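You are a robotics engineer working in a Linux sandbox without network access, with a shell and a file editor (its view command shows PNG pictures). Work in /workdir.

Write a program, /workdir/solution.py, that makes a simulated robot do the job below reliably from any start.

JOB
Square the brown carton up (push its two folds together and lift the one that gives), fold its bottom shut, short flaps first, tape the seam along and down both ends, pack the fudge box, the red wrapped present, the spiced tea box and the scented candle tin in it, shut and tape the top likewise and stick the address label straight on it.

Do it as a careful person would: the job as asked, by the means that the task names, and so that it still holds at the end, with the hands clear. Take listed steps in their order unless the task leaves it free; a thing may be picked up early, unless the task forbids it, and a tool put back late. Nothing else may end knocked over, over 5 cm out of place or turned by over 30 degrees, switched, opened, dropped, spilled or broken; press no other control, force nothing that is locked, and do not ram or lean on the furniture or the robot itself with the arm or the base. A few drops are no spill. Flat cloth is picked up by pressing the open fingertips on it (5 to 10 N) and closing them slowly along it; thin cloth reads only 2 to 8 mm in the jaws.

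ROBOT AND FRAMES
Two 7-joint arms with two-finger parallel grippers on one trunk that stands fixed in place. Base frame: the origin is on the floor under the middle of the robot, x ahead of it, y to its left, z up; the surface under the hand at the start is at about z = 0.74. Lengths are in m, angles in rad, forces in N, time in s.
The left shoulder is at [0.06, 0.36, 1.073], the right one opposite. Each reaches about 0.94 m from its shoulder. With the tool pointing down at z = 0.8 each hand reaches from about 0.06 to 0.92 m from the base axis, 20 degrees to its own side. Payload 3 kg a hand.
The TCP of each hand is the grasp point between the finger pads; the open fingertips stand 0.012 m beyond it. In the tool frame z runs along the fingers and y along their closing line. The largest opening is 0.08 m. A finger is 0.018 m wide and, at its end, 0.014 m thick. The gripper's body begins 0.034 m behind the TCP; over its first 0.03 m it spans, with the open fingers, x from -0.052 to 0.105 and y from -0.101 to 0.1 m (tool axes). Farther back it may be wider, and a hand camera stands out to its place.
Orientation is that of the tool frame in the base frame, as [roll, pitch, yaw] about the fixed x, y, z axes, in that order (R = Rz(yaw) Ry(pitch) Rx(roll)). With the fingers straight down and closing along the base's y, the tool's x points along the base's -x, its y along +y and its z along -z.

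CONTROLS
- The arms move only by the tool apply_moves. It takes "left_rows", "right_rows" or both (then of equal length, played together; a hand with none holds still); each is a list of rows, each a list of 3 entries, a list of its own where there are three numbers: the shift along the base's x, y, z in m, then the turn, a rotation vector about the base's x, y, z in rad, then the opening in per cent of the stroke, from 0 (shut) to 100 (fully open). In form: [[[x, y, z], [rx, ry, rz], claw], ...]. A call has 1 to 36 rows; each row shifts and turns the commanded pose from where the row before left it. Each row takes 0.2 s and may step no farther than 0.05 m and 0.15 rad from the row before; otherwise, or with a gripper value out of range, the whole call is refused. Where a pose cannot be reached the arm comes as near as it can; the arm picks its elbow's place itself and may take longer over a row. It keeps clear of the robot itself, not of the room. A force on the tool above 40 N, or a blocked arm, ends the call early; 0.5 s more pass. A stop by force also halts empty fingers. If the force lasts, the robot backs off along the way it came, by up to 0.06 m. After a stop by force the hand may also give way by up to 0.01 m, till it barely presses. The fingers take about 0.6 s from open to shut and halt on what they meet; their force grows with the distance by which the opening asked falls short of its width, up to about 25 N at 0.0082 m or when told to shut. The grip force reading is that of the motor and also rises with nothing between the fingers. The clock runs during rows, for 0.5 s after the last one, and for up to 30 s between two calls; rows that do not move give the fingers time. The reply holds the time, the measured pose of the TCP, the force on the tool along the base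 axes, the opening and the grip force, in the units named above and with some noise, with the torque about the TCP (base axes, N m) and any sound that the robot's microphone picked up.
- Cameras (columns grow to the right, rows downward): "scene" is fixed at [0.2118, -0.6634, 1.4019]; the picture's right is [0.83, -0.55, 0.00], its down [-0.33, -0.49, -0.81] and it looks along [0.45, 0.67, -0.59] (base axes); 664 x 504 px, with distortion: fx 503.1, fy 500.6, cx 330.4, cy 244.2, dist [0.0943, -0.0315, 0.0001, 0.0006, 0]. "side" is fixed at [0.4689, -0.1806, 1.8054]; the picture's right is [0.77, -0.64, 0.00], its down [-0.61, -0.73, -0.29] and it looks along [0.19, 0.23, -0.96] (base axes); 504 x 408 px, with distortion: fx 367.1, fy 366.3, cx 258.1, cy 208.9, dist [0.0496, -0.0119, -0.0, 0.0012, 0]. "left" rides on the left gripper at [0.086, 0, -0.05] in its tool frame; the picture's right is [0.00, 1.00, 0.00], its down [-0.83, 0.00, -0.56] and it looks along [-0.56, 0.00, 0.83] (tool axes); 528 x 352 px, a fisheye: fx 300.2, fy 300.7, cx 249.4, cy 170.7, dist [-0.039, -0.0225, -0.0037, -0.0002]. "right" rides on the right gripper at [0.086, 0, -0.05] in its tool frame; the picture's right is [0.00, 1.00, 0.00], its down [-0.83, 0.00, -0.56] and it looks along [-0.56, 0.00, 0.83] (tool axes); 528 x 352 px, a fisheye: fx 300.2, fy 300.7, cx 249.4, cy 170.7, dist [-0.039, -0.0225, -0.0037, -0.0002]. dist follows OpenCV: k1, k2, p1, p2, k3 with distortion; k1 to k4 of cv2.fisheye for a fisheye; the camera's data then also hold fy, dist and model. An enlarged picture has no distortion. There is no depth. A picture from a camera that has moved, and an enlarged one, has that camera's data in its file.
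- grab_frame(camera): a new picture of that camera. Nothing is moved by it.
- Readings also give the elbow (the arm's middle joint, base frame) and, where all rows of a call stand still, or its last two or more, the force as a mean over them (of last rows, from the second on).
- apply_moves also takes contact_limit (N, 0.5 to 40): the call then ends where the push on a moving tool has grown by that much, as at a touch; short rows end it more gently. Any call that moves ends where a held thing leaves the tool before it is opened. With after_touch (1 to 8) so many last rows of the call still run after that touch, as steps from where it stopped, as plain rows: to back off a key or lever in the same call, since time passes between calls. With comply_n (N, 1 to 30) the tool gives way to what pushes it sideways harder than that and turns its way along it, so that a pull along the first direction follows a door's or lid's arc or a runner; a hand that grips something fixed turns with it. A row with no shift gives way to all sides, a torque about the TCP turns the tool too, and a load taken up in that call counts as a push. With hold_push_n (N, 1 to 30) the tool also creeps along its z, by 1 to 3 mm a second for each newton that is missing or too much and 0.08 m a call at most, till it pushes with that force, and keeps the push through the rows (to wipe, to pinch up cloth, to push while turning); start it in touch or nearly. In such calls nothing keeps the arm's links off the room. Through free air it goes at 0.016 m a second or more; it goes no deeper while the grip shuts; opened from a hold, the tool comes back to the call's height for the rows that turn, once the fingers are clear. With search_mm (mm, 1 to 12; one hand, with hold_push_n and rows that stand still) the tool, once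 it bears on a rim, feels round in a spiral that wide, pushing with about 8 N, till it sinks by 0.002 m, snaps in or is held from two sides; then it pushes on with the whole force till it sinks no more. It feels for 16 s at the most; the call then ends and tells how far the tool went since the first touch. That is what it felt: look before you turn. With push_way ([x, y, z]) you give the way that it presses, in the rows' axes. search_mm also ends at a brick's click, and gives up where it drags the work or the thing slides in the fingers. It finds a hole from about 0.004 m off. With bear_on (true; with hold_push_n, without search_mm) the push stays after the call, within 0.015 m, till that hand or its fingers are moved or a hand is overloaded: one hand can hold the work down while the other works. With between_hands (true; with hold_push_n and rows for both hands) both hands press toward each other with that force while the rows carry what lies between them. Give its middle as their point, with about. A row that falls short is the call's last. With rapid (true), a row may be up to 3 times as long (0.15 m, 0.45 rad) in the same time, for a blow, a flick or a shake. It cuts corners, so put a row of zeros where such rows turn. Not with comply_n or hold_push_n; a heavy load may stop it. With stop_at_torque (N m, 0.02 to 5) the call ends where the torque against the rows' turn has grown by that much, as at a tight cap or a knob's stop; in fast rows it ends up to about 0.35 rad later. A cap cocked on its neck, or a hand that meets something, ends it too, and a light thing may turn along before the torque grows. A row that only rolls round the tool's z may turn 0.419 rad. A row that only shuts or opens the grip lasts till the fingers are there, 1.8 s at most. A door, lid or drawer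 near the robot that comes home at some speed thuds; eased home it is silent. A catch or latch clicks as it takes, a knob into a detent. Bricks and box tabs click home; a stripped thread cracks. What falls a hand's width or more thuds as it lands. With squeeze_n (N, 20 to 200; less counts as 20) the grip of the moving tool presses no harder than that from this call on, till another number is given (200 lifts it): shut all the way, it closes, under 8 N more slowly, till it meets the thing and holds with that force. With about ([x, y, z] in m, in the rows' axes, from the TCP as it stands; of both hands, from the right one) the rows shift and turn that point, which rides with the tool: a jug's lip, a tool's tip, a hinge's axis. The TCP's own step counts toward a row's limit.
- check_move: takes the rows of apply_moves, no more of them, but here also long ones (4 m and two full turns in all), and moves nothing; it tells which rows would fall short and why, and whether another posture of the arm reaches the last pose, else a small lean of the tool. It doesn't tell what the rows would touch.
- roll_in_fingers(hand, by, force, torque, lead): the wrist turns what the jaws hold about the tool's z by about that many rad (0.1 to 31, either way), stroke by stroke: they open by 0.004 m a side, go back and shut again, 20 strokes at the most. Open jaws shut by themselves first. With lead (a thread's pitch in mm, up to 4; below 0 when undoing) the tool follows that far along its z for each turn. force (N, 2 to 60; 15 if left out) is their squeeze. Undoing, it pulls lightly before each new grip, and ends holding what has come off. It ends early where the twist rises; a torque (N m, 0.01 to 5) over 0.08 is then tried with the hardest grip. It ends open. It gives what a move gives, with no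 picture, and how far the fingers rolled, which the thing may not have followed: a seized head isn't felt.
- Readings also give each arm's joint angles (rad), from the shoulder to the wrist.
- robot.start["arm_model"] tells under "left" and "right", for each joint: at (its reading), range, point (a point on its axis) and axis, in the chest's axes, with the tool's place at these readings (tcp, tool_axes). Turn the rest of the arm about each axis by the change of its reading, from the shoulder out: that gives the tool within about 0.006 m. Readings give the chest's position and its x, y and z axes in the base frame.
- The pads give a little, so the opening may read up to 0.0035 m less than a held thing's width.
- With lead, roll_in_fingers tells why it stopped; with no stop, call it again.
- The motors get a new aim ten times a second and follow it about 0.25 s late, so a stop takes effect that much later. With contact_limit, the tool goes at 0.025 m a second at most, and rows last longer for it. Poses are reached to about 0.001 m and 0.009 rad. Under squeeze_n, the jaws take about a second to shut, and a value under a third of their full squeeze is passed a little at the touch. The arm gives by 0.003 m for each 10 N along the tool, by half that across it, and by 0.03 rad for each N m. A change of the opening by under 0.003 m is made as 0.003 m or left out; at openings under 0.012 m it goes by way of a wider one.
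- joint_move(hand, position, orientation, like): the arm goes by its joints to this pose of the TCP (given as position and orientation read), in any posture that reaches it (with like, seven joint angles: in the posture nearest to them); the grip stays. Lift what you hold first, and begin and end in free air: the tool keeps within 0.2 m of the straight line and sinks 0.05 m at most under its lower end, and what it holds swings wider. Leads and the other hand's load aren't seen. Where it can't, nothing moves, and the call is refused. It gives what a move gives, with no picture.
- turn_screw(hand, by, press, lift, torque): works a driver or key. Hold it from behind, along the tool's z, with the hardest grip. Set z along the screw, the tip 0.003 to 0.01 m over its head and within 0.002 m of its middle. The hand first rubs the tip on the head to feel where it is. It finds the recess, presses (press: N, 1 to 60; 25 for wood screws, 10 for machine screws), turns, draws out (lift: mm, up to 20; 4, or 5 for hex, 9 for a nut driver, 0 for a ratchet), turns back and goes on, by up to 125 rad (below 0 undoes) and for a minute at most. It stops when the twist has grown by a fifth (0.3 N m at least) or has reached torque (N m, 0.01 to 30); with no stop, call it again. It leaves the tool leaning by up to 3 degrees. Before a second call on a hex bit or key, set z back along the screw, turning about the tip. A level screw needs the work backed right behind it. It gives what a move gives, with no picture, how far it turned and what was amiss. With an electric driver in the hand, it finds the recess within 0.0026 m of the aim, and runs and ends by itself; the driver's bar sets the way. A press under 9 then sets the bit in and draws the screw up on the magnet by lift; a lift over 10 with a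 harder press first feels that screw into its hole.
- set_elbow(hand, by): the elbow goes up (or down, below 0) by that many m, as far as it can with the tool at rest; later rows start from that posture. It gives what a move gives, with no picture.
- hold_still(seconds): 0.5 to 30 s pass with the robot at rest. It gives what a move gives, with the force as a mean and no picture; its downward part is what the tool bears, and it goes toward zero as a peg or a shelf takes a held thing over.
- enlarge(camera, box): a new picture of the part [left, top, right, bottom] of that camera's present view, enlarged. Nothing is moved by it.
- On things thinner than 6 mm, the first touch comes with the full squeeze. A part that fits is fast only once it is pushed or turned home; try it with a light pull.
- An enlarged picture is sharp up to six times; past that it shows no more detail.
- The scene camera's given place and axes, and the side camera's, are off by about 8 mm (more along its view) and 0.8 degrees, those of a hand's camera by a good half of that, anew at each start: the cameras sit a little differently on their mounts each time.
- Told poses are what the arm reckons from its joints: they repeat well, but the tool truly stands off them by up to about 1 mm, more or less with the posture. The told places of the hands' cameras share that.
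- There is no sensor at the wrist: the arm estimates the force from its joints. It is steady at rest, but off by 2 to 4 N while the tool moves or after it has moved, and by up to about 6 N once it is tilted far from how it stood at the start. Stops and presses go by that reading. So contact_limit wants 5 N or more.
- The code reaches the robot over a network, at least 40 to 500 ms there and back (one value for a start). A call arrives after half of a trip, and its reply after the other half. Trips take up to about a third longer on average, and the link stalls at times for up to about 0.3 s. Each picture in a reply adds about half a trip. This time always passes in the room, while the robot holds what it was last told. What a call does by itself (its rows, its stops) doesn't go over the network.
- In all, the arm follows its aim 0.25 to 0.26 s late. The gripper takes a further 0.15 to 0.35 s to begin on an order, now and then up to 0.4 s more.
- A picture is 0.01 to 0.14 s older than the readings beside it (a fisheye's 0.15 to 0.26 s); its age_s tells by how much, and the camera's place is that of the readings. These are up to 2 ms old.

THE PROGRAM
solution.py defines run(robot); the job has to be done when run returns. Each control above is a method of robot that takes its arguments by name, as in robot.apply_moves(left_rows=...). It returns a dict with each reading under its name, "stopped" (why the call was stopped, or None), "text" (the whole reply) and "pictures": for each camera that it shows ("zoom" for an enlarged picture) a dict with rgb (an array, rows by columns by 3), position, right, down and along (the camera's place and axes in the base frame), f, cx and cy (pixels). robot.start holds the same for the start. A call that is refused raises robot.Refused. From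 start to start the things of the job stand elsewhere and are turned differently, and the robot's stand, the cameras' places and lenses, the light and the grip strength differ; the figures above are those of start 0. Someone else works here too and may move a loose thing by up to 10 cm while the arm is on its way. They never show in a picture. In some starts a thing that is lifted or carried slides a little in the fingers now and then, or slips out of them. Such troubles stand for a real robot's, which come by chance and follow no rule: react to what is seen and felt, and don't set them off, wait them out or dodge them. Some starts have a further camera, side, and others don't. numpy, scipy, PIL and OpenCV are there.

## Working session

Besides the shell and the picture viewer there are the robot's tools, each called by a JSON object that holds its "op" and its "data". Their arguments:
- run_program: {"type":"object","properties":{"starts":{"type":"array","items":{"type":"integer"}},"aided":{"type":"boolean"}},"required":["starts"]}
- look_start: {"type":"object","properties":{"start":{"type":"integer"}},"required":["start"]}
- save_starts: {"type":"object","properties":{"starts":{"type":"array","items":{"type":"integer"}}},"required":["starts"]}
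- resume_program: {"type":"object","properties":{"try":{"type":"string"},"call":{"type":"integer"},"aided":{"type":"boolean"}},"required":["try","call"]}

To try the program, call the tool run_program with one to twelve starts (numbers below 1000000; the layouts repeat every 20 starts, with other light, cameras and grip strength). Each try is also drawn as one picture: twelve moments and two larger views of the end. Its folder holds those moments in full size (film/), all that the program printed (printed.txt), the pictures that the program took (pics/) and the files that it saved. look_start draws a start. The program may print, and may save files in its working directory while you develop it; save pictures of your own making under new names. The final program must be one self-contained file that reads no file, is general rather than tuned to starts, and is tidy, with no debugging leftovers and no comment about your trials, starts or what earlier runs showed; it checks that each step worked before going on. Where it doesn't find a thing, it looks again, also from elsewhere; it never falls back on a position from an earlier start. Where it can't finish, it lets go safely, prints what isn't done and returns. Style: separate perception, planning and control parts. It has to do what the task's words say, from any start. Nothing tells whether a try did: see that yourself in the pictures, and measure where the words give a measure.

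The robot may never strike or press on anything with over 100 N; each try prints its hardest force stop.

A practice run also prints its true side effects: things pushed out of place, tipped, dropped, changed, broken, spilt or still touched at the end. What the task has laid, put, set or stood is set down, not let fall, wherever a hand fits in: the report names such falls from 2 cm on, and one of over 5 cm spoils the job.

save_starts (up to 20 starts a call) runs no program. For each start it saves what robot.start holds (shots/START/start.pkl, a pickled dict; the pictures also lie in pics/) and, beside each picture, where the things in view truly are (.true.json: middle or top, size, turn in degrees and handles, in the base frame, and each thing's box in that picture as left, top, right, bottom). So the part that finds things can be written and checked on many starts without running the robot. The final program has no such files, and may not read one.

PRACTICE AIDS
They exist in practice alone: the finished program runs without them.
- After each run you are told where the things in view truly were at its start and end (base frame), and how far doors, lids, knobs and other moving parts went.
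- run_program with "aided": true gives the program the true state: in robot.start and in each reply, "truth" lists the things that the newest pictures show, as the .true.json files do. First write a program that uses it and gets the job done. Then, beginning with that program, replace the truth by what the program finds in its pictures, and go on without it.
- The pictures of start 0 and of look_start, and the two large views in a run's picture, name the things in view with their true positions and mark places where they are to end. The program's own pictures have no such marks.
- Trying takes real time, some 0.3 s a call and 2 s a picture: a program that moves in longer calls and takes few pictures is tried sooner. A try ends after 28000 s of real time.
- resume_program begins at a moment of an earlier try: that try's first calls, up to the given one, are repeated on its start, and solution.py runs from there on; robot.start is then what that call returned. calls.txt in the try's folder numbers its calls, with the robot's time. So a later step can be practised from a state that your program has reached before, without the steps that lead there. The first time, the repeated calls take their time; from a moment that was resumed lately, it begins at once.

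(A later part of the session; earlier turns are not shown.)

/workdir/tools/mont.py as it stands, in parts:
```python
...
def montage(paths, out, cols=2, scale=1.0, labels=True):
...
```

```bash
cd /workdir; cat src/30_plan.py
```

```text
# ======================================================================== planning

FLAT_PLACE = Place((0.57, -0.105, TABLE), 0)          # clear of the mat and the tape gun
BOTTOM_PLACE = Place((0.615, -0.087, TABLE), -10.5)   # where both arms reach all of the upturned carton
TOP_PLACE = Place((0.586, -0.09, TABLE), -10)         # and all of the upright one
SQUARING_TURN = 4                                     # of the carton, as its bottom flaps pull it square
TRAVEL_HEIGHT = 1.08


def look_pose(target, distance, bearing, tilt=26):
    """A hand whose camera sees `target` above the fingers, looking along `bearing`."""
    sight = sin(tilt) * heading(bearing) - cos(tilt) * Z
    R = rot(Z, bearing) @ rot(Y, 26 - tilt) @ DOWN
    return Pose(np.asarray(target) - distance * sight - R @ CAMERA_AT, R, 100)


def carton_looks(middle, distance=0.41):
    """Ways for both hands to look at the carton, the best first."""
    return [{hand: look_pose(middle, distance + farther, -bearing * SIDE[hand], tilt) for hand in HANDS}
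            for farther, bearing, tilt in ((0, 65, 31), (0.04, 40, 38))]


def thing_looks(thing, place):
    """Ways to look at a thing on the table, the best first."""
    if thing == FLAT:
        return carton_looks(place.p, 0.48)
    hand, distance, tilt = {GUN: ('right', 0.34, 20), LABEL: ('left', 0.24, 26)}.get(thing, ('left', 0.33, 26))
    tilt += np.interp(place.p[0], [0.78, 0.96], [0, 22])
    return [{hand: look_pose(place.p, distance + farther, -bearing * SIDE[hand], tilt)}
            for farther, bearing in ((0, 0), (0.04, 45), (0.06, -30))]


def table_looks():
    """Views of the whole table from differently turned hands."""
    targets = {hand: TABLE_MIDDLE + [-0.02, -0.07 + 0.29 * SIDE[hand], 0.04] for hand in HANDS}
    sides = [{hand: look_pose(targets[hand], distance, bearing - 10 * SIDE[hand], tilt) for hand in HANDS}
             for bearing, tilt, distance in ((0, 48, 0.40), (50, 26, 0.36), (10, 8, 0.36), (-20, 22, 0.42), (-55, 30, 0.35))]
    return sides + carton_looks(TABLE_MIDDLE - [0.05, 0.1, 0], 0.48)[:1]


def tape_looks(carton):
    """Each hand looks at one end wall."""
    return {'left': look_pose(carton.at(-0.11, 0, -0.03), 0.27, -50, 55),
            'right': look_pose(carton.at(0.11, 0, -0.03), 0.27, 115, 50)}


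def held_looks(carton):
    """Ways for the right hand to look at the carton while the left one holds it shut."""
    return [look_pose(carton.at(0.02, 0, -0.04), 0.38, bearing, tilt) for bearing, tilt in ((112, 42), (85, 48))]


def park_pose(hand):
    return Pose(np.array([0.5, -0.04 + 0.36 * SIDE[hand], TRAVEL_HEIGHT]), rot(Z, -45 * SIDE[hand]) @ DOWN)


def drag_poses(flat, lift=0.0):
    """Both hands' fingertips pressed on the flat carton, whose folds run along u."""
    return {hand: Pose(flat.at(0, 0.01 + 0.11 * SIDE[hand], 0.0192 + lift),
                       tool_axes(-Z, SIDE[hand] * flat.v), 70) for hand in HANDS}


# opening angle, rise of the left fold, squeeze, lean of the left and of the right hand
SQUARING = ((0, 0, .012, -10, 2), (1, 1, .012, -10, 2), (2, 2, .012, -10, 2), (4, 4, .012, -10, 2),
            (8, 8, .012, -10, 2), (15, 12, .008, -5, 2), (25, 15, .003, 0, 5), (40, 16, 0, 10, 10),
            (60, 24, 0, 20, 20), (75, 30, 0, 35, 30), (90, 34, 0, 45, 35))
OVERBEND = 0.0425   # each hand's way past square, from where the folds spring back to square
FOLD_HOLD = 0.012    # the folds are held this far from their middle, towards the bottom flaps


def fold_poses(flat, opened, rise, squeeze, left_lean, right_lean):
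    """The fingers' sides against the two folds while the carton rocks on the crease between them."""
    crease = flat.at(-FOLD_HOLD, -0.035)
    fall = opened - rise
    contact = {'left': crease + (0.22 * cos(rise) + 0.001 - squeeze) * flat.v + (0.0055 + 0.22 * sin(rise)) * Z,
               'right': crease - (0.15 * cos(fall) - squeeze) * flat.v + (0.005 + 0.15 * sin(fall)) * Z}
    poses = {}
    for hand, lean, depth in (('left', left_lean, 0.006), ('right', right_lean, 0.0045)):
        R = rot(flat.u, -SIDE[hand] * lean) @ tool_axes(-Z, SIDE[hand] * flat.v)
        poses[hand] = Pose(contact[hand] - R @ [-0.009, 0, TIP - depth], R, 48)
    return poses


def upending(flat):
    """Hand poses that lift the opened carton and stand it on its top flaps, and its middle then."""
    held = fold_poses(flat, *SQUARING[-1])
    axis = flat.at(-FOLD_HOLD, -0.006, 0.129)
    standing = TABLE + FLAP + WALL / 2 + FOLD_HOLD - axis[2]
    path = []
    for turn, rise in ((0, 0.045), (30, 0.055), (60, 0.05), (90, 0.035), (90, standing)):
        Q = rot(flat.v, turn)
        path.append({hand: Pose(axis + Q @ (pose.p - axis) + rise * Z - 0.008 * SIDE[hand] * flat.v, Q @ pose.R)
                     for hand, pose in held.items()})
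    return path, axis


def flap_pinch(carton):
    return Pose(carton.hinge('left')[0] + 0.062 * Z, tool_axes(-Z, -carton.u), 45)


def flap_touch(carton, flap, angle, outside, lean, along=0.0, gap=0.0, grip=70, splay=0.0, overlap=0.018):
    """Fingers that lean outwards and touch a flap near its edge, from outside or from inside.

    `splay` leans the hand to its left as well, away from the other arm."""
    hinge, inward = carton.hinge(flap)
    side = 1 if outside else -1
    reach = sin(angle) * inward + cos(angle) * Z
    face = sin(angle) * Z - cos(angle) * inward
    shaft = cos(lean) * Z - sin(lean) * inward
    out = -cos(lean) * inward - sin(lean) * Z
    if side * (angle + lean) < 0:
        tip = hinge + FLAP * reach + side * (0.0108 + gap) * out - overlap * shaft
    else:
        tip = hinge + (FLAP - overlap) * reach + side * (0.0108 + gap) * face
    return Pose(tip + 0.004 * shaft + along * carton.u, rot(out, splay) @ tool_axes(-shaft, out), grip)


def angles_between(start, end, step=12):
    return np.linspace(start, end, int(abs(end - start) / step) + 2)


def flap_sweep(carton, flap, start, end, outside, lean, **options):
    return [flap_touch(carton, flap, a, outside, lean, **options) for a in angles_between(start, end)]


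def short_flap_push(carton, flap, angle, gap=0.0):
    lean, splay = np.interp(angle, [-10, 50], [4, 22]), np.interp(angle, [-50, -10], [10, 0])
    overlap = np.interp(angle, [-50, -10, 10, 60], [0.018, 0.009, 0.009, 0.018])
    return flap_touch(carton, flap, angle, True, lean, gap=gap, splay=splay, overlap=overlap)


def crease_press(carton, flap, angle):
    """Fingertips that press a short flap past shut, so that it springs back less."""
    hinge, inward = carton.hinge(flap)
    depth = 0.024
    corner = hinge + (depth + 0.002) / np.tan(np.radians(angle - 90)) * inward - depth * Z
    R = tool_axes(-cos(16) * Z + sin(16) * inward, -inward)
    return Pose(corner - R @ [0.009, 0, TIP], R, 70)


def short_flap_hold(carton):
    """The gripper's body lies across both short flaps, leaving room for the right flap."""
    return Pose(carton.at(0, 0.036, -0.040), tool_axes(-Z, carton.v), 0)


HOLD_AT = -0.082    # where along the seam the left hand holds the long flaps down


def left_flap_push(carton, angle, gap=0.0):
    """Shut fingers behind the left flap, turned so that they can open across the seam afterwards."""
    hinge, inward = carton.hinge('left')
    lean = np.interp(angle, [-60, 20], [22, 0])
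    reach = sin(angle) * inward + cos(angle) * Z
    face = sin(angle) * Z - cos(angle) * inward
    shaft = cos(lean) * Z - sin(lean) * inward
    out = -cos(lean) * inward - sin(lean) * Z
    if angle < -lean:
        tip = hinge + FLAP * reach + (0.016 + gap) * out - 0.016 * shaft
    else:
        tip = hinge + (FLAP - 0.018) * reach + 0.0058 * face + 0.010 * out
    return Pose(tip + 0.008 * shaft + HOLD_AT * carton.u, tool_axes(-shaft, -carton.u), 0)


def seam_hold(carton, across, lift, grip):
    """Fingertips that part across the seam, with the hand leaning out over the near end."""
    R = rot(carton.v, -28) @ tool_axes(-Z, -carton.u)
    return Pose(carton.at(HOLD_AT - 0.009, across, BOARD / 2 + lift) - R @ [0.009, 0, TIP], R, grip)


def top_hold(carton, along, across, lean, lift):
    """Fingertips on the shut flaps, with the hand leaning out of the tape gun's way."""
    shaft = cos(lean) * Z + sin(lean) * carton.v
    return Pose(carton.at(along, across, 0.002 + lift) + TIP * shaft, tool_axes(-shaft, carton.v), 60)


# The gun is too nose-heavy for the pads alone, so the hand leans till the handle's end lies under it.
GUN_HOLD = rot(Y, -17.5) @ DOWN


def gun_grasp(gun):
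    return Pose(gun.at(*GUN_GRIP), rot(Z, gun.yaw) @ GUN_HOLD, 55)


def gun_drag(gun, home):
    """Fingertips that press on the gun's hub and slide it home; they turn it late, when it has room."""
    upturned = gun.lie == UPTURNED_GUN
    start, goal = (place.at(GUN_HUB[0], 0 if upturned else GUN_HUB[1], 0.03) for place in (gun, home))
    inward = unit((home.at(-0.04, -0.09) - start) * [1, 1, 0])
    start = start - np.clip(start[0] - 0.915, 0, 0.045) * X
    turn = np.clip(wrap(home.yaw - gun.yaw), -110, 110)
    path = []
    for t in np.linspace(0, 1, 9):
        point = start + t * (goal - start) * [1, 1, 0]
        lean = np.interp(point[0], [0.76, 0.92], [0, 38])
        R = rot(Z, turn * t * t) @ tool_axes(-cos(lean) * Z - sin(lean) * inward, inward)
        path.append(Pose(point - R @ [0.009 * min(1, lean / 10), 0, TIP], R, 32 if upturned else 70))
    return path


def gun_tipping(gun, home):
    """A gun that stands on its edge is taken by the roll, carried home and tipped over onto its plate."""
    side = gun.lie.side

    def hold(place, tipped=0, lift=0.0):
        Q = rot(place.u, side * tipped)
        rim = place.at(GUN_HUB[0], -0.026 * side, TABLE + lift - place.p[2])
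        return Pose(rim + Q @ (0.025 * side * place.v + 0.09 * Z), Q @ tool_axes(sin(20) * place.u - cos(20) * Z, -place.u))

    stand = Place(home.at(0, 0.065 * side), home.yaw + 8 * side)
    return hold(gun), hold(stand, lift=0.012), [hold(stand, tipped, 0.001) for tipped in range(0, 37, 6)]


def gun_flip(gun, home):
    """Held by the handle's end, the gun swings in the jaws: it is raised till it hangs, turned and laid down again."""
    end, length = np.array([-0.128, 0.0175, 0]), 0.284
    R = rot(Z, gun.yaw) @ DOWN
    raising = [Pose(gun.at(*end) + length * ((1 - cos(a)) * gun.u + sin(a) * Z) - 0.007 * Z, rot(gun.v, -0.6 * a) @ R)
               for a in range(0, 76, 15)]
    above = raising[-1].p * [1, 1, 0] + (TABLE + length + 0.05) * Z
    turning = [Pose(above, rot(Z, a) @ R) for a in (0, 90, 180 - gun.yaw)]
    goal = Place(home.at(*end * [1, -1, 1]) * [1, 1, 0] + TABLE * Z, 0)
    laying = [Pose(goal.at(along, 0, up), rot(goal.v, -lean) @ tool_axes(-Z, goal.u)) for along, up, lean in
              ((0.22, 0.31, 30), (0.2, 0.27, 30), (0.125, 0.235, 30), (0.055, 0.17, 25), (0.016, 0.095, 15), (0, 0.032, 5))]
    return raising, turning + laying[:1], laying[1:]


def gun_pose(carton, along, up, pitch, wind=0.0, across=0.0):
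    """The hand that holds the gun's roller at a point of the seam's plane, nose down by `pitch`.

    The jaws give like a spring about their axis; `wind` turns the hand on, to press with that spring."""
    axes = rot(Z, carton.yaw) @ rot(Y, pitch) @ rot(X, 90)
    return Pose(carton.at(along, across, up) + axes @ (GUN_GRIP - GUN_ROLLER), rot(carton.v, wind) @ axes @ GUN_HOLD)


def gun_upright(carton):
    """The gun is turned nose down low over the free table beside the carton."""
    return gun_pose(carton, 0.16, TABLE + 0.07 - carton.p[2], 86, across=-0.26)


def gun_aside(carton):
    """After the cut the gun goes round the carton's corner, so that it is carried back low over the table."""
    return [gun_pose(carton, -0.17, -0.05, 74, across=-0.125),
            gun_pose(carton, -0.04, TABLE + 0.07 - carton.p[2], 62, across=-0.17)]


def gun_path(carton, marks, step):
    path = []
    for a, b in zip(np.array(marks[:-1]), np.array(marks[1:])):
        n = int(np.ceil(max(np.hypot(*(b - a)[:2]) / step, abs(b[2] - a[2]) / 4, abs(b[3] - a[3]) / 1.5, 1)))
        path += [gun_pose(carton, *(a + (b - a) * k / n)) for k in range(1, n + 1)]
    return path


# the roller's way as (along the seam, above the rim, pitch of the gun, wind)
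TAPE_READY = (0.142, -0.040, 86, 0)
TAPE_START = [TAPE_READY, (0.122, -0.040, 86, 0), (0.122, -0.040, 86, 8)]
TAPE_UP = [TAPE_START[-1], (0.122, -0.015, 84, 8), (0.121, -0.002, 72, 3), (0.119, 0.007, 64, 1),
           (0.113, 0.011, 62, 0), (0.075, 0.011, 62, 0)]
TAPE_ALONG = [TAPE_UP[-1], (-0.095, 0.011, 62, 0)]


def tape_finish(squeeze):
    """The ways round the near edge, down the wall, through the cut and clear. Weak jaws give more and go deeper."""
    wall, low = np.interp(squeeze, [20, 40], [-0.115, -0.1205]), np.interp(squeeze, [20, 40], [-0.046, -0.060])
    over = [TAPE_ALONG[-1], (-0.136, 0.011, 62, 0), (-0.136, 0.004, 45, 0), (-0.132, -0.002, 16, 0), (-0.122, -0.003, 11, 0)]
    down = [over[-1], (wall, -0.008, 11, 0), (wall, low, 11, 0)]
    cut = [down[-1], (-0.122, -0.060, 35, 0), (-0.1235, -0.060, 51, 0)]
    leave = [cut[-1], (-0.145, -0.060, 58, 0), (-0.235, -0.050, 80, 0)]
    return over, down, cut, leave


def clamp_poses(carton, height, pitch=12, roll=0, gap=-0.004):
    """Level hands whose fingertips face each other on the long walls, rolled about their common axis."""
    poses = {}
    for hand in HANDS:
        out = SIDE[hand] * carton.v
        R = rot(np.cross(out, Z), pitch) @ rot(carton.v, -roll) @ tool_axes(-out, Z)
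        touch = np.array([*carton.p[:2], height]) + (HALF_SHORT + BOARD / 2 + gap) * out
        poses[hand] = Pose(touch + (0.004 + 0.005 * sin(pitch)) * out - 0.008 * R[:, 2], R, 80)
    return poses


# Where an item goes: the hand's place along and across the seam, its lean along the seam (to
# pass the short wall), its lean from the camera's side and how far off its middle the item is held.
Slot = namedtuple('Slot', 'along across lean tilt off_middle')
SLOTS = {FUDGE.name: Slot(0.057, -0.004, 20, 9, 0), PRESENT.name: Slot(-0.057, -0.004, -20, 9, 0),
         TEA.name: Slot(0, -0.006, 0, 8, 0.018), CANDLE.name: Slot(0, 0.042, 0, 20, 0)}
GRASP_DEPTH = 0.001    # of the TCP below an item's top


def item_grasp(place):
    """`place` is the middle of the item's top; the camera looks along u."""
    item = place.lie
    slot = SLOTS[item.name]
    R = rot(place.v, slot.tilt) @ tool_axes(-Z, -place.u)
    return Pose(place.at(-slot.off_middle, 0, -GRASP_DEPTH), R, 100 * (item.width + 0.026) / STROKE)


def item_release(item, carton):
    slot = SLOTS[item.name]
    R = rot(carton.v, -slot.lean) @ rot(carton.u, slot.tilt) @ tool_axes(-Z, carton.v)
    hang = (item.height - GRASP_DEPTH) * cos(slot.lean) + item.width / 2 * abs(sin(slot.lean))
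    height = max(TABLE + 0.009 + hang, 0.793 if slot.lean else 0)
    return Pose(np.array([*carton.at(slot.along, slot.across)[:2], height]), R)


LABEL_BITE = 0.010    # how far in from its end the label is pinched


def label_hand(place, along, up, pitch, grip=None):
    """Fingertips at a point over the label's middle line, closing across the label's face."""
    fingers = cos(pitch) * place.u - sin(pitch) * Z
    return Pose(place.at(along, 0, up) - TIP * fingers, tool_axes(fingers, place.v), grip)


def label_press(place, along, lift, lean, grip):
    shaft = cos(lean) * Z + sin(lean) * place.u
    return Pose(place.at(along, 0, lift + 0.009 * abs(sin(lean))) + TIP * shaft,
                tool_axes(-shaft, place.u if lean > 0 else -place.u), grip)


def label_place(carton):
    return Place(carton.at(0, 0.035, BOARD / 2), carton.yaw)
```

```bash
cd /workdir; cat src/20_percept.py src/21_fit.py; cat tools/Q.py; cat tools/res2.py
```

```text
# ====================================================================== perception

CLEAR_ROWS = 256    # below this row a hand camera sees its own fingers
CLEAR_EDGE = 0.04   # change of log colour per pixel


class View:
    """A picture of a hand camera. `mount` is how that camera sits off its told place."""

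    def __init__(self, hand, picture, mount=np.zeros(6), white=np.zeros(3)):
        self.hand, self.picture, self.rgb = hand, picture, np.asarray(picture['rgb'], np.uint8)
        self.told_R = Rotation.from_matrix(np.column_stack([picture[k] for k in ('right', 'down', 'along')])).as_matrix()
        self.told_p = np.array(picture['position'], float)
        self.p, self.R = self.placed(mount)
        self.focal = np.array([picture['f'], picture['fy']])
        self.middle = np.array([picture['cx'], picture['cy']])
        self.log = np.log(cv2.GaussianBlur(self.rgb.astype(np.float32), (0, 0), 0.8) + 12) - np.float32(white)
        self.colour = self.log @ np.float32([[1, 0, 0], [-1, 1, 1], [0, -1, 0]])    # red-green, green-blue, light
        gx, gy = (cv2.Sobel(self.colour, -1, *order) * np.float32([1.5, 1.5, 1]) / 8 for order in ((1, 0), (0, 1)))
        # an edge's squared contrast, as a vector at twice the angle of its normal
        self.edges = np.dstack([(gx * gx - gy * gy).sum(-1), (2 * gx * gy).sum(-1)])
        clipped = self.edges / (np.linalg.norm(self.edges, axis=-1, keepdims=True) + CLEAR_EDGE ** 2)
        self.wide_edges = cv2.GaussianBlur(clipped, (0, 0), 1.8)

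    def placed(self, mount):
        return self.told_p + self.told_R @ mount[:3], self.told_R @ Rotation.from_rotvec(mount[3:]).as_matrix()

    def _bend(self, angle):
        k, square = self.picture['dist'], angle * angle
        return 1 + square * (k[0] + square * (k[1] + square * (k[2] + square * k[3])))

    def project(self, points):
        c = (points - self.p) @ self.R
        r = np.hypot(c[..., 0], c[..., 1]) + 1e-9
        angle = np.minimum(np.arctan2(r, c[..., 2]), 1.4)
        return self.middle + self.focal * c[..., :2] * (angle * self._bend(angle) / r)[..., None]

    def sights(self, pixels):
        """Unit rays in the camera's own axes."""
        flat = (pixels - self.middle) / self.focal
        angle = r = np.linalg.norm(flat, axis=-1, keepdims=True) + 1e-9
        for _ in range(8):
            angle = r / self._bend(angle)
        return np.concatenate([flat * np.sin(angle) / r, np.cos(angle)], -1)

    def shows(self, pixels, rows=CLEAR_ROWS):
        x, y = pixels[..., 0], pixels[..., 1]
        return (x > 3) & (x < self.rgb.shape[1] - 4) & (y > 3) & (y < rows) & (np.hypot(x - 255, y - 171) < 285)

    def trace(self, points, directions):
        """Where points on edges appear, and the edges' normals there."""
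        pixels = self.project(points)
        along = self.project(points + 0.001 * directions) - pixels
        return pixels, along[..., ::-1] * [1, -1] / (np.linalg.norm(along, axis=-1, keepdims=True) + 1e-9)

    def sample(self, image, pixels):
        count = pixels.size // 2
        grid = np.zeros((count // 512 + 1, 512, 2), np.float32)
        grid.reshape(-1, 2)[:count] = pixels.reshape(-1, 2)
        values = cv2.remap(image, grid, None, cv2.INTER_LINEAR, borderMode=cv2.BORDER_REPLICATE)
        return values.reshape(-1, *image.shape[2:])[:count].reshape(pixels.shape[:-1] + image.shape[2:])


def keypoints(view):
    grey = cv2.createCLAHE(2.0, (4, 4)).apply(cv2.cvtColor(view.rgb, cv2.COLOR_RGB2GRAY))
    points, looks = cv2.SIFT_create(1500, contrastThreshold=0.02, enable_precise_upscale=True).detectAndCompute(grey, None)
    pixels = np.array([point.pt for point in points])
    keep = view.shows(pixels) & (np.array([point.size for point in points]) < 12)
    return view.sights(pixels[keep]), np.sqrt(looks[keep] / looks[keep].sum(1, keepdims=True))


def ray_miss(place_a, sights_a, place_b, sights_b):
    """By what angle the rays of two cameras miss each other."""
    base = unit(place_b[0] - place_a[0])
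    a, b = sights_a @ place_a[1].T, sights_b @ place_b[1].T
    across_a, across_b = np.cross(base, a), np.cross(base, b)
    return np.sum(across_a * b, -1) / np.sqrt(np.sum(across_a ** 2, -1) + np.sum(across_b ** 2, -1))


def find_mounts(views):
    """The cameras' offsets that make the rays to the same details meet in all pairs of views."""
    details, pairs = [keypoints(view) for view in views], []
    for j, (sights_j, looks_j) in enumerate(details):
        for i, (sights_i, looks_i) in enumerate(details[:j]):
            if np.linalg.norm(views[i].p - views[j].p) < 0.04:
                continue
            likeness = looks_i @ looks_j.T
            order = np.argsort(-likeness, axis=1)[:, :2]
            apart = np.sqrt(np.maximum(2 - 2 * np.take_along_axis(likeness, order, 1), 0))
            good = (apart[:, 0] < 0.75 * apart[:, 1]) & (likeness.argmax(0)[order[:, 0]] == np.arange(len(order)))
            a, b = sights_i[good], sights_j[order[good, 0]]
            close = np.abs(ray_miss((views[i].p, views[i].R), a, (views[j].p, views[j].R), b)) < 0.05
            pairs.append((i, a[close], j, b[close]))
    spread = np.tile([0.004] * 3 + [0.005] * 3, 2)

    def mounts(x):
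        return dict(zip(HANDS, (x * spread).reshape(2, 6)))

    def misfit(x, noise):
        places = [view.placed(mounts(x)[view.hand]) for view in views]
        miss = np.concatenate([ray_miss(places[i], a, places[j], b) for i, a, j, b in pairs]) / noise
        return np.concatenate([np.sign(miss) * np.sqrt(np.log1p(miss ** 2)), x])

    x = np.zeros(12)
    for noise in (0.01, 0.004, 0.0015):
        x = least_squares(misfit, x, args=(noise,), max_nfev=20).x
    return mounts(x)


def table_white(views):
    """The log colour of the grey table top, which serves as these views' white."""
    table = np.stack(np.meshgrid(np.arange(0.46, 0.87, 0.01), np.arange(-0.5, 0.5, 0.01), [TABLE]), -1).reshape(-1, 3)
    colours = []
    for view in views:
        pixels = view.project(table)
        colours.append(view.sample(view.log, pixels[view.shows(pixels)]))
    colours = np.concatenate(colours)
    tint, light = colours[:, 0] - colours[:, 2], colours[:, 1]
    return np.median(colours[(tint < np.median(tint)) & (light > np.percentile(light, 25))], axis=0)


# A thing's shape in its own frame: edges (start, end) and faces (corner and two sides).
Shape = namedtuple('Shape', 'edges faces')
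# A pose is (x, y, z, yaw, *joints); `shape` takes the joints and `coloured` is the thing's colour test.
Model = namedtuple('Model', 'shape coloured')
Sighting = namedtuple('Sighting', 'pose edges colour')
FACE_SPOTS = np.array([(1, a, b) for a in (0.2, 0.5, 0.8) for b in (0.2, 0.5, 0.8)])    # where a face's colour is tested


def merit(sighting):
    return sighting.edges * min(sighting.colour, 0.6)


def convincing(sighting, least=0.69, tinted=0.55):
    return sighting.edges > least and sighting.colour > tinted


def placed(shape, pose):
    R = rot(Z, pose[3])
    faces = np.asarray(shape.faces, float) @ R.T
    faces[:, 0] += pose[:3]
    return Shape(np.asarray(shape.edges, float) @ R.T + pose[:3], faces)


def edge_points(shape, count):
    """Points along the edges, the edges' directions and the length that each point stands for."""
    start, span = shape.edges[:, 0], shape.edges[:, 1] - shape.edges[:, 0]
    length = np.linalg.norm(span, axis=-1)
    points = start[:, None] + ((np.arange(count) + 0.5) / count)[:, None] * span[:, None]
    return points.reshape(-1, 3), np.repeat(span / length[:, None], count, 0), np.repeat(length / count, count)


def colour_share(views, model, faces, shifts=np.zeros((1, 3))):
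    """For each shift, the share of the faces that shows the thing's colour."""
    spots = (FACE_SPOTS @ faces).reshape(-1, 3)
    coloured = shown = 0
    for view in views:
        pixels = view.project(spots + shifts[:, None])
        inside = view.shows(pixels)
        coloured += np.sum(inside & model.coloured(*view.sample(view.colour, pixels).transpose(2, 0, 1)), -1)
        shown += inside.sum(-1)
    return coloured / np.maximum(shown, 0.8 * len(spots))


def hidden(view, shape, points):
    corner, a, b = shape.faces.transpose(1, 0, 2)
    normal = np.cross(a, b)
    rays = points - view.p
    share = np.sum((corner - view.p) * normal, -1) / (rays @ normal.T + 1e-12)
    hit = view.p + share[..., None] * rays[:, None] - corner
    s, t = (np.sum(hit * side, -1) / np.sum(normal ** 2, -1) for side in (np.cross(b, normal), np.cross(normal, a)))
    before = (1 - share) * np.linalg.norm(rays, axis=-1, keepdims=True) > 0.003
    return np.any(before & (s > 0) & (s < 1) & (t > 0) & (t < 1), axis=1)


def along_normal(field, normals):
    x, y = normals[..., 0], normals[..., 1]
    return field[..., 0] * (x * x - y * y) + field[..., 1] * 2 * x * y


def rough_scores(views, model, pose, shifts=np.zeros((1, 3))):
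    """How well colours and blurred edges bear out the pose, for each of its shifts."""
    shape = placed(model.shape(*pose[4:]), pose)
    scores = colour_share(views, model, shape.faces[:1], shifts)
    likely = scores > max(0.3, 0.6 * scores.max())
    if not likely.any():
        return 0 * scores
    points, directions, lengths = edge_points(shape, max(2, 60 // len(shape.edges)))
    found = shown = 0
    for view in views:
        free = ~hidden(view, shape, points)
        pixels, normals = view.trace(points[free] + shifts[likely, None], directions[free])
        weights = view.shows(pixels) * lengths[free] / lengths[free].sum()
        found += np.sum(weights * np.maximum(along_normal(view.sample(view.wide_edges, pixels), normals), 0), -1)
        shown += weights.sum(-1)
    scores[likely] = found / (shown + 0.3) * np.minimum(colour_share(views, model, shape.faces, shifts[likely]), 0.7)
    return scores * likely


def edge_offsets(view, pixels, normals, reach):
    """How far off along its normal each point finds an edge, and how strong a one."""
    steps = np.arange(-3 * reach - 1, 3 * reach + 1.01, 0.5)
    field = view.sample(view.edges, pixels[:, None] + steps[:, None] * normals[:, None])
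    contrast = np.maximum(2 * along_normal(field, normals[:, None]) - np.linalg.norm(field, axis=-1), 0)
    peaks = contrast == ndimage.maximum_filter1d(contrast, 3)
    weights = peaks * contrast / (contrast + CLEAR_EDGE ** 2) * np.exp(-0.5 * (steps / reach) ** 2)
    strength = weights.sum(1)
    return weights @ steps / (strength + 1e-9), strength


def refine(views, model, start, spread):
    """Pulls the model's edges onto those of the pictures; `spread` is how unsure `start` is."""
    pose, free = start.copy(), np.flatnonzero(spread)
    for reach in (4, 4, 3, 3, 2, 2, 2, 1.5, 1.5, 1.2, 1.2, 1.2):
        shape = placed(model.shape(*pose[4:]), pose)
        points, directions, lengths = edge_points(shape, 10)
        nudged = np.array([edge_points(placed(model.shape(*p[4:]), p), 10)[0] for p in pose + 0.01 * np.diag(spread)[free]])
        rows, sides, found, shown = [np.eye(len(free))], [(start - pose)[free] / spread[free]], 0, 0
        for view in views:
            pixels, normals = view.trace(points, directions)
            unhidden = ~hidden(view, shape, points)
            seen = view.shows(pixels) & unhidden
            if seen.any():
                offsets, strength = edge_offsets(view, pixels[seen], normals[seen], reach)
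                slopes = np.sum((view.project(nudged[:, seen]) - pixels[seen]) * normals[seen], -1).T / 0.01
                weights = np.sqrt(strength / (strength + 0.15) * lengths[seen] / lengths.mean()) / (1 + reach)
                rows.append(slopes * weights[:, None])
                sides.append(offsets * weights)
                shares = lengths[seen] / lengths[unhidden].sum()
                found, shown = found + (strength > 0.2) @ shares, shown + shares.sum()
        pose[free] += spread[free] * np.linalg.lstsq(np.vstack(rows), np.concatenate(sides), rcond=None)[0]
    return Sighting(pose, found / max(shown, 0.85), colour_share(views, model, shape.faces)[0])


def locate(views, model, guess, spread, reach, swing):
    """The best fit within `reach` (in x and y) and `swing` of the guess."""
    guess, spread = np.array(guess, float), np.array(spread, float)
    shape = model.shape(*guess[4:])
    size = np.linalg.norm(np.array(shape.edges)[..., :2], axis=-1).max()
    step = max(0.018 * min(view.p[2] - guess[2] + 0.02 for view in views), size / 24)
    xs, ys, yaws = (np.arange(-(half // by), half // by + 1) * by
                    for half, by in zip((*np.broadcast_to(reach, 2), swing), (step, step, np.degrees(step / size))))
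    shifts = np.stack(np.meshgrid(xs, ys, [0.0]), -1).reshape(-1, 3)
    # only places near the thing's colour are tried
    middle = np.array([1, 0.5, 0.5]) @ shape.faces[0]
    speck = np.array([level_face(guess[:3] + middle[2] * Z, 0.02, 0.02)])
    coloured = colour_share(views, model, speck, shifts).reshape(len(ys), len(xs)) > 0.3
    near = ndimage.maximum_filter(coloured, 2 * int(np.hypot(*middle[:2]) / step) + 3).ravel()
    sightings = [Sighting(guess, 0, 0)]
    if not near.any():
        return sightings[0]
    poses = guess + np.outer(yaws, np.arange(len(guess)) == 3)
    scores = np.zeros((len(poses), len(shifts)))
    scores[:, near] = [rough_scores(views, model, pose, shifts[near]) for pose in poses]
    tops = ndimage.maximum_filter(scores.reshape(len(yaws), len(ys), len(xs)), 3).reshape(scores.shape)
    for i, j in sorted(np.argwhere((scores == tops) & (scores > 0)), key=lambda peak: -scores[tuple(peak)])[:6]:
        pose = poses[i].copy()
        pose[:3] += shifts[j]
        sightings.append(refine(views, model, pose, spread))
    return max(sightings, key=merit)


def rescan(views, model, sighting, spread, joints, values):
    """Tries each of these joints at all values, in case it is not where it was expected."""
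    for k in joints:
        tries = [np.where(np.arange(len(spread)) == k, value, sighting.pose) for value in values]
        best = max(tries, key=lambda pose: rough_scores(views, model, pose)[0])
        if abs(best[k] - sighting.pose[k]) > 6:
            sighting = max(sighting, refine(views, model, best, np.array(spread)), key=merit)
    return sighting


# -------------------------------------------------------------- shapes and colours

def outline(corner, a, b):
    ring = [corner, corner + a, corner + a + b, corner + b]
    return list(zip(ring, ring[1:] + ring[:1]))


def level_face(middle, length, width):
    return np.array(middle) - length / 2 * X - width / 2 * Y, length * X, width * Y


def circle(middle, radius):
    ring = [np.array(middle) + 1.011 * radius * heading(a) for a in range(0, 360, 20)]
    return list(zip(ring, ring[1:] + ring[:1]))


def sheet_shape(length, width):
    face = level_face((0, 0, 0), length, width)
    return Shape(outline(*face), [face])


def box_shape(length, width, height, shear=0):
    """A box that hangs from the middle of its top."""
    a, b = length * X, width * heading(90 + shear)
    top = (-(a + b) / 2, a, b)
    sides = [(start, end - start, -height * Z) for start, end in outline(*top)]
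    return Shape([edge for side in sides for edge in outline(*side)[:3]], [top] + sides)


def tin_shape(width):
    return Shape(circle((0, 0, 0), width / 2) + circle((0, 0, -0.001), width / 2 - 0.004),
                 [level_face((0, 0, 0), 0.9 * width, 0.9 * width)])


def label_shape():
    """The label's outline, its blue bar and the paper between bar and barcode."""
    paper, bar = level_face((0, 0, 0), *np.add(LABEL_SIZE, 0.002)), level_face((0.0465, 0, 0), 0.014, 0.07)
    return Shape(outline(*paper) + outline(*bar)[1::2], [level_face((0.005, 0, 0), 0.08, 0.08)])


def gun_shape():
    """The upper face of the handle, and the rims of the roll and of its hub."""
    handle = level_face((-0.0865, -0.0175, 0.0105), 0.131, HANDLE_WIDTH)
    return Shape(outline(*handle) + circle(GUN_HUB, 0.0539) + circle(GUN_HUB, 0.0373),
                 [level_face(GUN_HUB, 0.06, 0.06), handle])


def upturned_gun_shape():
    """The handle, the steel plate and what shows of the roll beside it; the handle's end rests on the table."""
    handle, hub = level_face((-0.096, 0.0175, 0.0105), 0.112, HANDLE_WIDTH), GUN_HUB * [1, -1, 1]
    plate = np.array([(0.020, 0.034, 0.028), (-0.038, 0.028, 0.028), (-0.038, -0.027, 0.028), (0.073, -0.027, 0.028),
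                      (0.087, -0.014, 0.028)])
    rims = [edge for radius in (0.0539, 0.0373) for edge in circle(hub, radius) if max(edge[0][1], edge[1][1]) < -0.026]
    R = rot(Y, -4)
    return Shape(np.array(outline(*handle) + list(zip(plate, plate[1:])) + rims) @ R.T,
                 np.array([handle, level_face(hub - 0.026 * Y, 0.05, 0.016)]) @ R.T)


def edged_gun_shape(lie):
    """The handle, the roller, the top of the roll and the upper parts of its two rims."""
    R, stood = rot(Y, -lie.pitch), rot(Y, -lie.pitch) @ rot(X, -90 * lie.side)
    handle = np.array(level_face((-0.0865, 0, 0.004 + 0.0175 * lie.side), 0.133, 0.027)) @ R.T
    hub, roller = stood @ (GUN_HUB * [1, 1, 0]), level_face(stood @ GUN_ROLLER, 0.026, 0.051)
    rims = np.array([edge for face in (1, -1) for edge in circle(GUN_HUB * [1, 1, face], 0.0539)]) @ stood.T
    return Shape(np.vstack([outline(*handle), outline(*roller)[:3], rims[rims[..., 2].min(1) > hub[2] + 0.01]]),
                 [handle, level_face(hub + 0.054 * Z, 0.05, 0.03)])


def carton_shape(height, shear, *angles):
    """The walls, which reach `height` below the rim, and the upper flaps."""
    carton, across = Carton((0, 0, 0), 0, shear), HALF_SHORT * heading(90 + shear)
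    edges, faces = [], []
    for name, span, angle in zip(FLAPS, (-across, across, -HALF_LONG * X, HALF_LONG * X), angles):
        hinge, inward = carton.hinge(name)
        wall = (hinge * [1, 1, 0] - span, 2 * span, -height * Z)
        span = span - 0.004 * unit(span)
        flap = (hinge - span, 2 * span, FLAP * (sin(angle) * inward + cos(angle) * Z))
        edges += outline(*wall)[1:3] + outline(*flap)
        faces += [flap, wall]
    return Shape(edges, faces)


def taped_shape(height, shear, tape_offset):
    box = box_shape(2 * HALF_LONG + 0.002, 2 * HALF_SHORT + 0.002, height, shear)
    tape = level_face((0, tape_offset, 0.001), 2 * HALF_LONG, TAPE_WIDTH)
    return box._replace(edges=box.edges + outline(*tape)[::2])


def is_card(red, yellow, light):
    return (red > 0.12) & (red < 0.48) & (yellow > 0.17) & (yellow < 0.9)


def is_red(red, yellow, light):
    return (red > 0.2) & (red > 2 * yellow)


def is_red_then_orange(red, yellow, light):
    """For a shape whose first face is red and whose second one is of tape."""
    return np.where(np.arange(red.shape[-1]) < len(FACE_SPOTS), is_red(red, yellow, light), is_card(red, yellow, light))


def is_green(red, yellow, light):
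    return (red < -0.08) & (yellow > 0.04)


def is_blue(red, yellow, light):
    return (red < 0.02) & (yellow < -0.1)


def is_cream(red, yellow, light):
    """In bright light the red channel clips, which shifts the tint."""
    return (red > np.where(light > 0.05, -0.25, -0.04)) & (red < 0.17) & (yellow > 0.045 + 0.4 * red) & (yellow < 0.24) & (light > -0.7)


def is_white(red, yellow, light):
    return (abs(red + 0.12) < 0.2) & (abs(yellow + 0.08) < 0.16) & (light > 0.1)
# offline views of a run made without the dev build
import sys; sys.path.insert(0,'/workdir/tools'); from P import *
def qsetup(d):
    F=sorted(glob.glob('/workdir/runs/%s/pics/*.png'%d)); F=[f for f in F if not f.split('/')[-1].startswith('000') and f.endswith(('left.png','right.png'))]
    hand=lambda f:f[:-4].split('_')[-1]
    f='/workdir/runs/%s/mounts2.pkl'%d
    if not os.path.exists(f):
        m=find_mounts([View(hand(x),picture(x)) for x in F[:12]])
        w={h:table_white([View(h,picture(x),m[h]) for x in F[:12] if hand(x)==h]) for h in HANDS}; pickle.dump((m,w),open(f,'wb'))
    m,w=pickle.load(open(f,'rb'))
    def V(x):
        if isinstance(x,int): x=[y for y in F if int(y.split('/')[-1].split('_')[0])==x][0]
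        return View(hand(x),picture(x),m[hand(x)],w[hand(x)])
    return F,V
# res2.py run call held_pic top? : state for resuming a run made without the dev build
import sys; sys.path.insert(0,'/workdir/tools'); from Q import *
d,n,pic,top=sys.argv[1],int(sys.argv[2]),[int(x) for x in sys.argv[3].split(',')],int(sys.argv[4]); flaps=eval(sys.argv[5]) if len(sys.argv)>5 else [90]*4
F,V=qsetup(d); m,w=pickle.load(open('/workdir/runs/%s/mounts2.pkl'%d,'rb')); E=Eyes(None); P=(BOTTOM_PLACE,TOP_PLACE)[top]
c=E.carton([V(p) for p in pic],Carton((*P.p[:2],(RIM_ON_FLAPS,RIM_ON_BOTTOM)[top]),P.yaw,0,zip(FLAPS,flaps)))
vs=[V(f) for f in F[:12]]; print('CALL0=%d'%n); print('def restore(job):')
for k,x in(('mounts',m),('whites',w)): print('    job.eyes.%s={h:np.array(v) for h,v in %r.items()}'%(k,{h:v.tolist() for h,v in x.items()}))
print('    job.carton=Carton(%s,%s,%s,zip(FLAPS,%s))'%(c.p.tolist(),c.yaw,c.shear,[float(c.flaps[f]) for f in FLAPS]))
for nm in 'GUN LABEL FUDGE PRESENT TEA CANDLE'.split():
    p=E.find(vs[-2:]+vs[6:8]+vs[2:4],[eval(nm)]); print('    job.places[%s]=Place(%s,%s,%s)'%(nm,p.p.tolist(),p.yaw,nm))
print('    job.gun_home=job.places[GUN]')
```

```bash
cd /workdir; ls runs/110_start79; ls runs/110_start79/pics | tail -30 | tr '\n' ' '; echo; tail -50 runs/110_start79/calls.txt | cut -c1-150; cat tools/P.py; cat tools/mont.py
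```

```text
calls.txt
film
film.png
pics
printed.txt
solution.py
258_left.json 258_left.png 260_left.json 260_left.png 263_left.json 263_left.png 264_right.json 264_right.png 267_left.json 267_left.png 269_left.json 269_left.png 271_left.json 271_left.png 273_left.json 273_left.png 276_left.json 276_left.png 278_left.json 278_left.png 280_left.json 280_left.png 282_left.json 282_left.png 284_left.json 284_left.png 287_left.json 287_left.png 288_right.json 288_right.png 
202 519.3 s apply_moves
203 519.6 s grab_frame
204 523.0 s apply_moves
205 523.4 s grab_frame
206 527.4 s apply_moves
207 527.8 s grab_frame
208 532.0 s apply_moves
209 532.3 s grab_frame
210 535.8 s apply_moves
211 536.1 s grab_frame
212 539.6 s apply_moves
213 540.0 s grab_frame
214 543.0 s apply_moves
215 543.3 s grab_frame
216 546.8 s apply_moves
217 547.1 s grab_frame
218 550.6 s apply_moves
219 551.0 s grab_frame
220 553.9 s apply_moves
221 554.3 s grab_frame
222 557.1 s apply_moves
223 560.3 s apply_moves
224 560.7 s grab_frame
225 561.3 s grab_frame
226 564.6 s apply_moves
227 567.9 s apply_moves
228 568.2 s grab_frame
229 571.7 s apply_moves
230 572.1 s grab_frame
231 575.0 s apply_moves
232 575.4 s grab_frame
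233 578.8 s apply_moves
234 579.1 s grab_frame
235 582.7 s apply_moves
236 583.0 s grab_frame
237 586.0 s apply_moves
238 586.3 s grab_frame
239 589.7 s apply_moves
240 590.1 s grab_frame
241 593.6 s apply_moves
242 594.0 s grab_frame
243 597.0 s apply_moves
244 597.3 s grab_frame
245 600.5 s apply_moves
246 603.7 s apply_moves
247 604.1 s grab_frame
248 604.6 s grab_frame
249 606.1 s apply_moves
250 607.1 s apply_moves
251 610.0 s apply_moves
import sys, time; sys.path.insert(0,'/workdir/tools'); from D import *
import os
exec(''.join(open('/workdir/src/'+f).read() for f in sorted(f for f in os.listdir('/workdir/src') if f[0] in '123')))
np.set_printoptions(precision=2,suppress=True,linewidth=200)
def grabs(D,pat=''): return [r for r in D if r['call']=='grab_frame' and pat in ' '.join(r['who'])]
def mkview(r,mounts=None,whites=None):
    h=r['kw']['camera']; v=View(h,picture(r['file']),*([mounts[h]] if mounts else []),*([whites[h]] if whites else [])); v.rec=r; return v
def setup(d):
    D=load(d); G=grabs(D); f='/workdir/runs/%s/mounts.pkl'%d
    if not os.path.exists(f): pickle.dump(find_mounts([mkview(r) for r in G[:12]]),open(f,'wb'))
    m=pickle.load(open(f,'rb')); w={h:table_white([mkview(r,m) for r in G[:10] if r['kw']['camera']==h]) for h in HANDS}
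    return D,G,(lambda r: mkview(r,m,w))
def runs(pat='069*'): return [d.split('/')[-1] for d in sorted(glob.glob('/workdir/runs/'+pat))]
def true_flat(K):
    t=K['brown carton']; return Place([*(np.array(t['centre']) + 0.075 * heading(t['yaw']))[:2], TABLE], t['yaw'] + 90)
def draw(v,model,pose,scale=2,col=(0,255,0),im=None):
    if im is None: im=cv2.resize(v.rgb[:,:,::-1],None,fx=scale,fy=scale,interpolation=cv2.INTER_CUBIC)
    sh=placed(model.shape(*pose[4:]),np.array(pose,float)); p=edge_points(sh,12)[0]; px=v.project(p[~hidden(v,sh,p)])
    for q in px: cv2.circle(im,tuple(np.round(((q+0.5)*scale-0.5)*8).astype(int).tolist()),7,col,-1,cv2.LINE_AA,3)
    return im
def sheet(ims,cols,out='/tmp/m.png'):
    ims=list(ims); ims+=[np.zeros_like(ims[0])]*(-len(ims)%cols); cv2.imwrite(out,np.vstack([np.hstack(ims[i:i+cols]) for i in range(0,len(ims),cols)]))
def true_carton(recs):
    F={}; [F.update(r['fresh']) for r in recs]
    if 'brown carton' not in F: return None
    t=F['brown carton']; c=np.array(t['centre']); sg=1 if c[2]>0.83 else -1; yaw=t['yaw']
    w=[(180-t['now'] if 'back' in n else t['now']) for n,t in F.items() if n.endswith('wall') and 'now' in t]; w=w[0] if w else 90
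    m=c+HALF_SHORT*heading(yaw+sg*w)
    if 'brown carton back wall' in F: m=(c+F['brown carton back wall']['centre'])/2
    if 'brown carton left wall' in F and 'brown carton right wall' in F:
        d=np.array(F['brown carton right wall']['centre'])-F['brown carton left wall']['centre']; yaw=np.degrees(np.arctan2(d[1],d[0]))
    C=Carton([*m[:2],RIM_ON_FLAPS if sg>0 else RIM_ON_BOTTOM],wrap(yaw,180,20),sg*(w-90)); C.flaps={}
    for n,t in F.items():
        if n.endswith(('bottom flap' if sg>0 else 'top flap')):
            l=C.local(t['pivot']); C.flaps[('far' if l[0]>0 else 'near') if abs(l[0])>abs(l[1]) else ('left' if l[1]>0 else 'right')]=t['now']
    return C
FL=('near','far','left','right')
def carton_sets(G):
    i=0
    while i<len(G):
        w=[x.split(':')[0] for x in G[i]['who']]
        if 'find_carton' in w and i+1<len(G): yield G[i:i+2]; i+=2
        elif 'shut_and_tape' in w and 'take_gun' not in w and G[i]['kw']['camera']=='right' and 'find_carton' in str(G[i-1]['who']): yield G[i:i+1]; i+=1
        else: i+=1
import sys, cv2, numpy as np
def montage(paths, out, cols=2, scale=1.0, labels=True):
    ims=[cv2.imread(p) for p in paths]
    ims=[cv2.resize(i,None,fx=scale,fy=scale,interpolation=cv2.INTER_CUBIC if scale>1 else cv2.INTER_AREA) for i in ims]
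    h=max(i.shape[0] for i in ims); w=max(i.shape[1] for i in ims)
    rows=(len(ims)+cols-1)//cols
    M=np.zeros((rows*h,cols*w,3),np.uint8)
    for k,i in enumerate(ims):
        i=i.copy()
        if labels:
            t='/'.join(paths[k].split('/')[-3:])[-34:]
            cv2.putText(i,t,(3,13),0,0.42,(0,0,0),3); cv2.putText(i,t,(3,13),0,0.42,(0,255,255),1)
        M[(k//cols)*h:(k//cols)*h+i.shape[0],(k%cols)*w:(k%cols)*w+i.shape[1]]=i
    cv2.imwrite(out,M)
if __name__=='__main__':
    montage(sys.argv[4:],sys.argv[1],int(sys.argv[2]),float(sys.argv[3]))
```

```bash
cd /workdir; ls runs/110_start79/pics/*.png | sed 's/.*\///' | tail -32 | tr '\n' ' '; P=runs/110_start79/pics; python3 - <<'E'
import glob,sys
sys.path.insert(0,'/workdir/tools'); from mont import montage
F=sorted(glob.glob('/workdir/runs/110_start79/pics/*.png'))
montage(F[-30:-18],'/tmp/m.png',4,0.75)
E
```

```text
216_left.png 217_right.png 220_left.png 222_left.png 229_left.png 230_right.png 233_left.png 236_left.png 238_left.png 240_left.png 243_left.png 245_left.png 247_left.png 249_left.png 251_left.png 253_left.png 255_left.png 258_left.png 260_left.png 263_left.png 264_right.png 267_left.png 269_left.png 271_left.png 273_left.png 276_left.png 278_left.png 280_left.png 282_left.png 284_left.png 287_left.png 288_right.png 
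```

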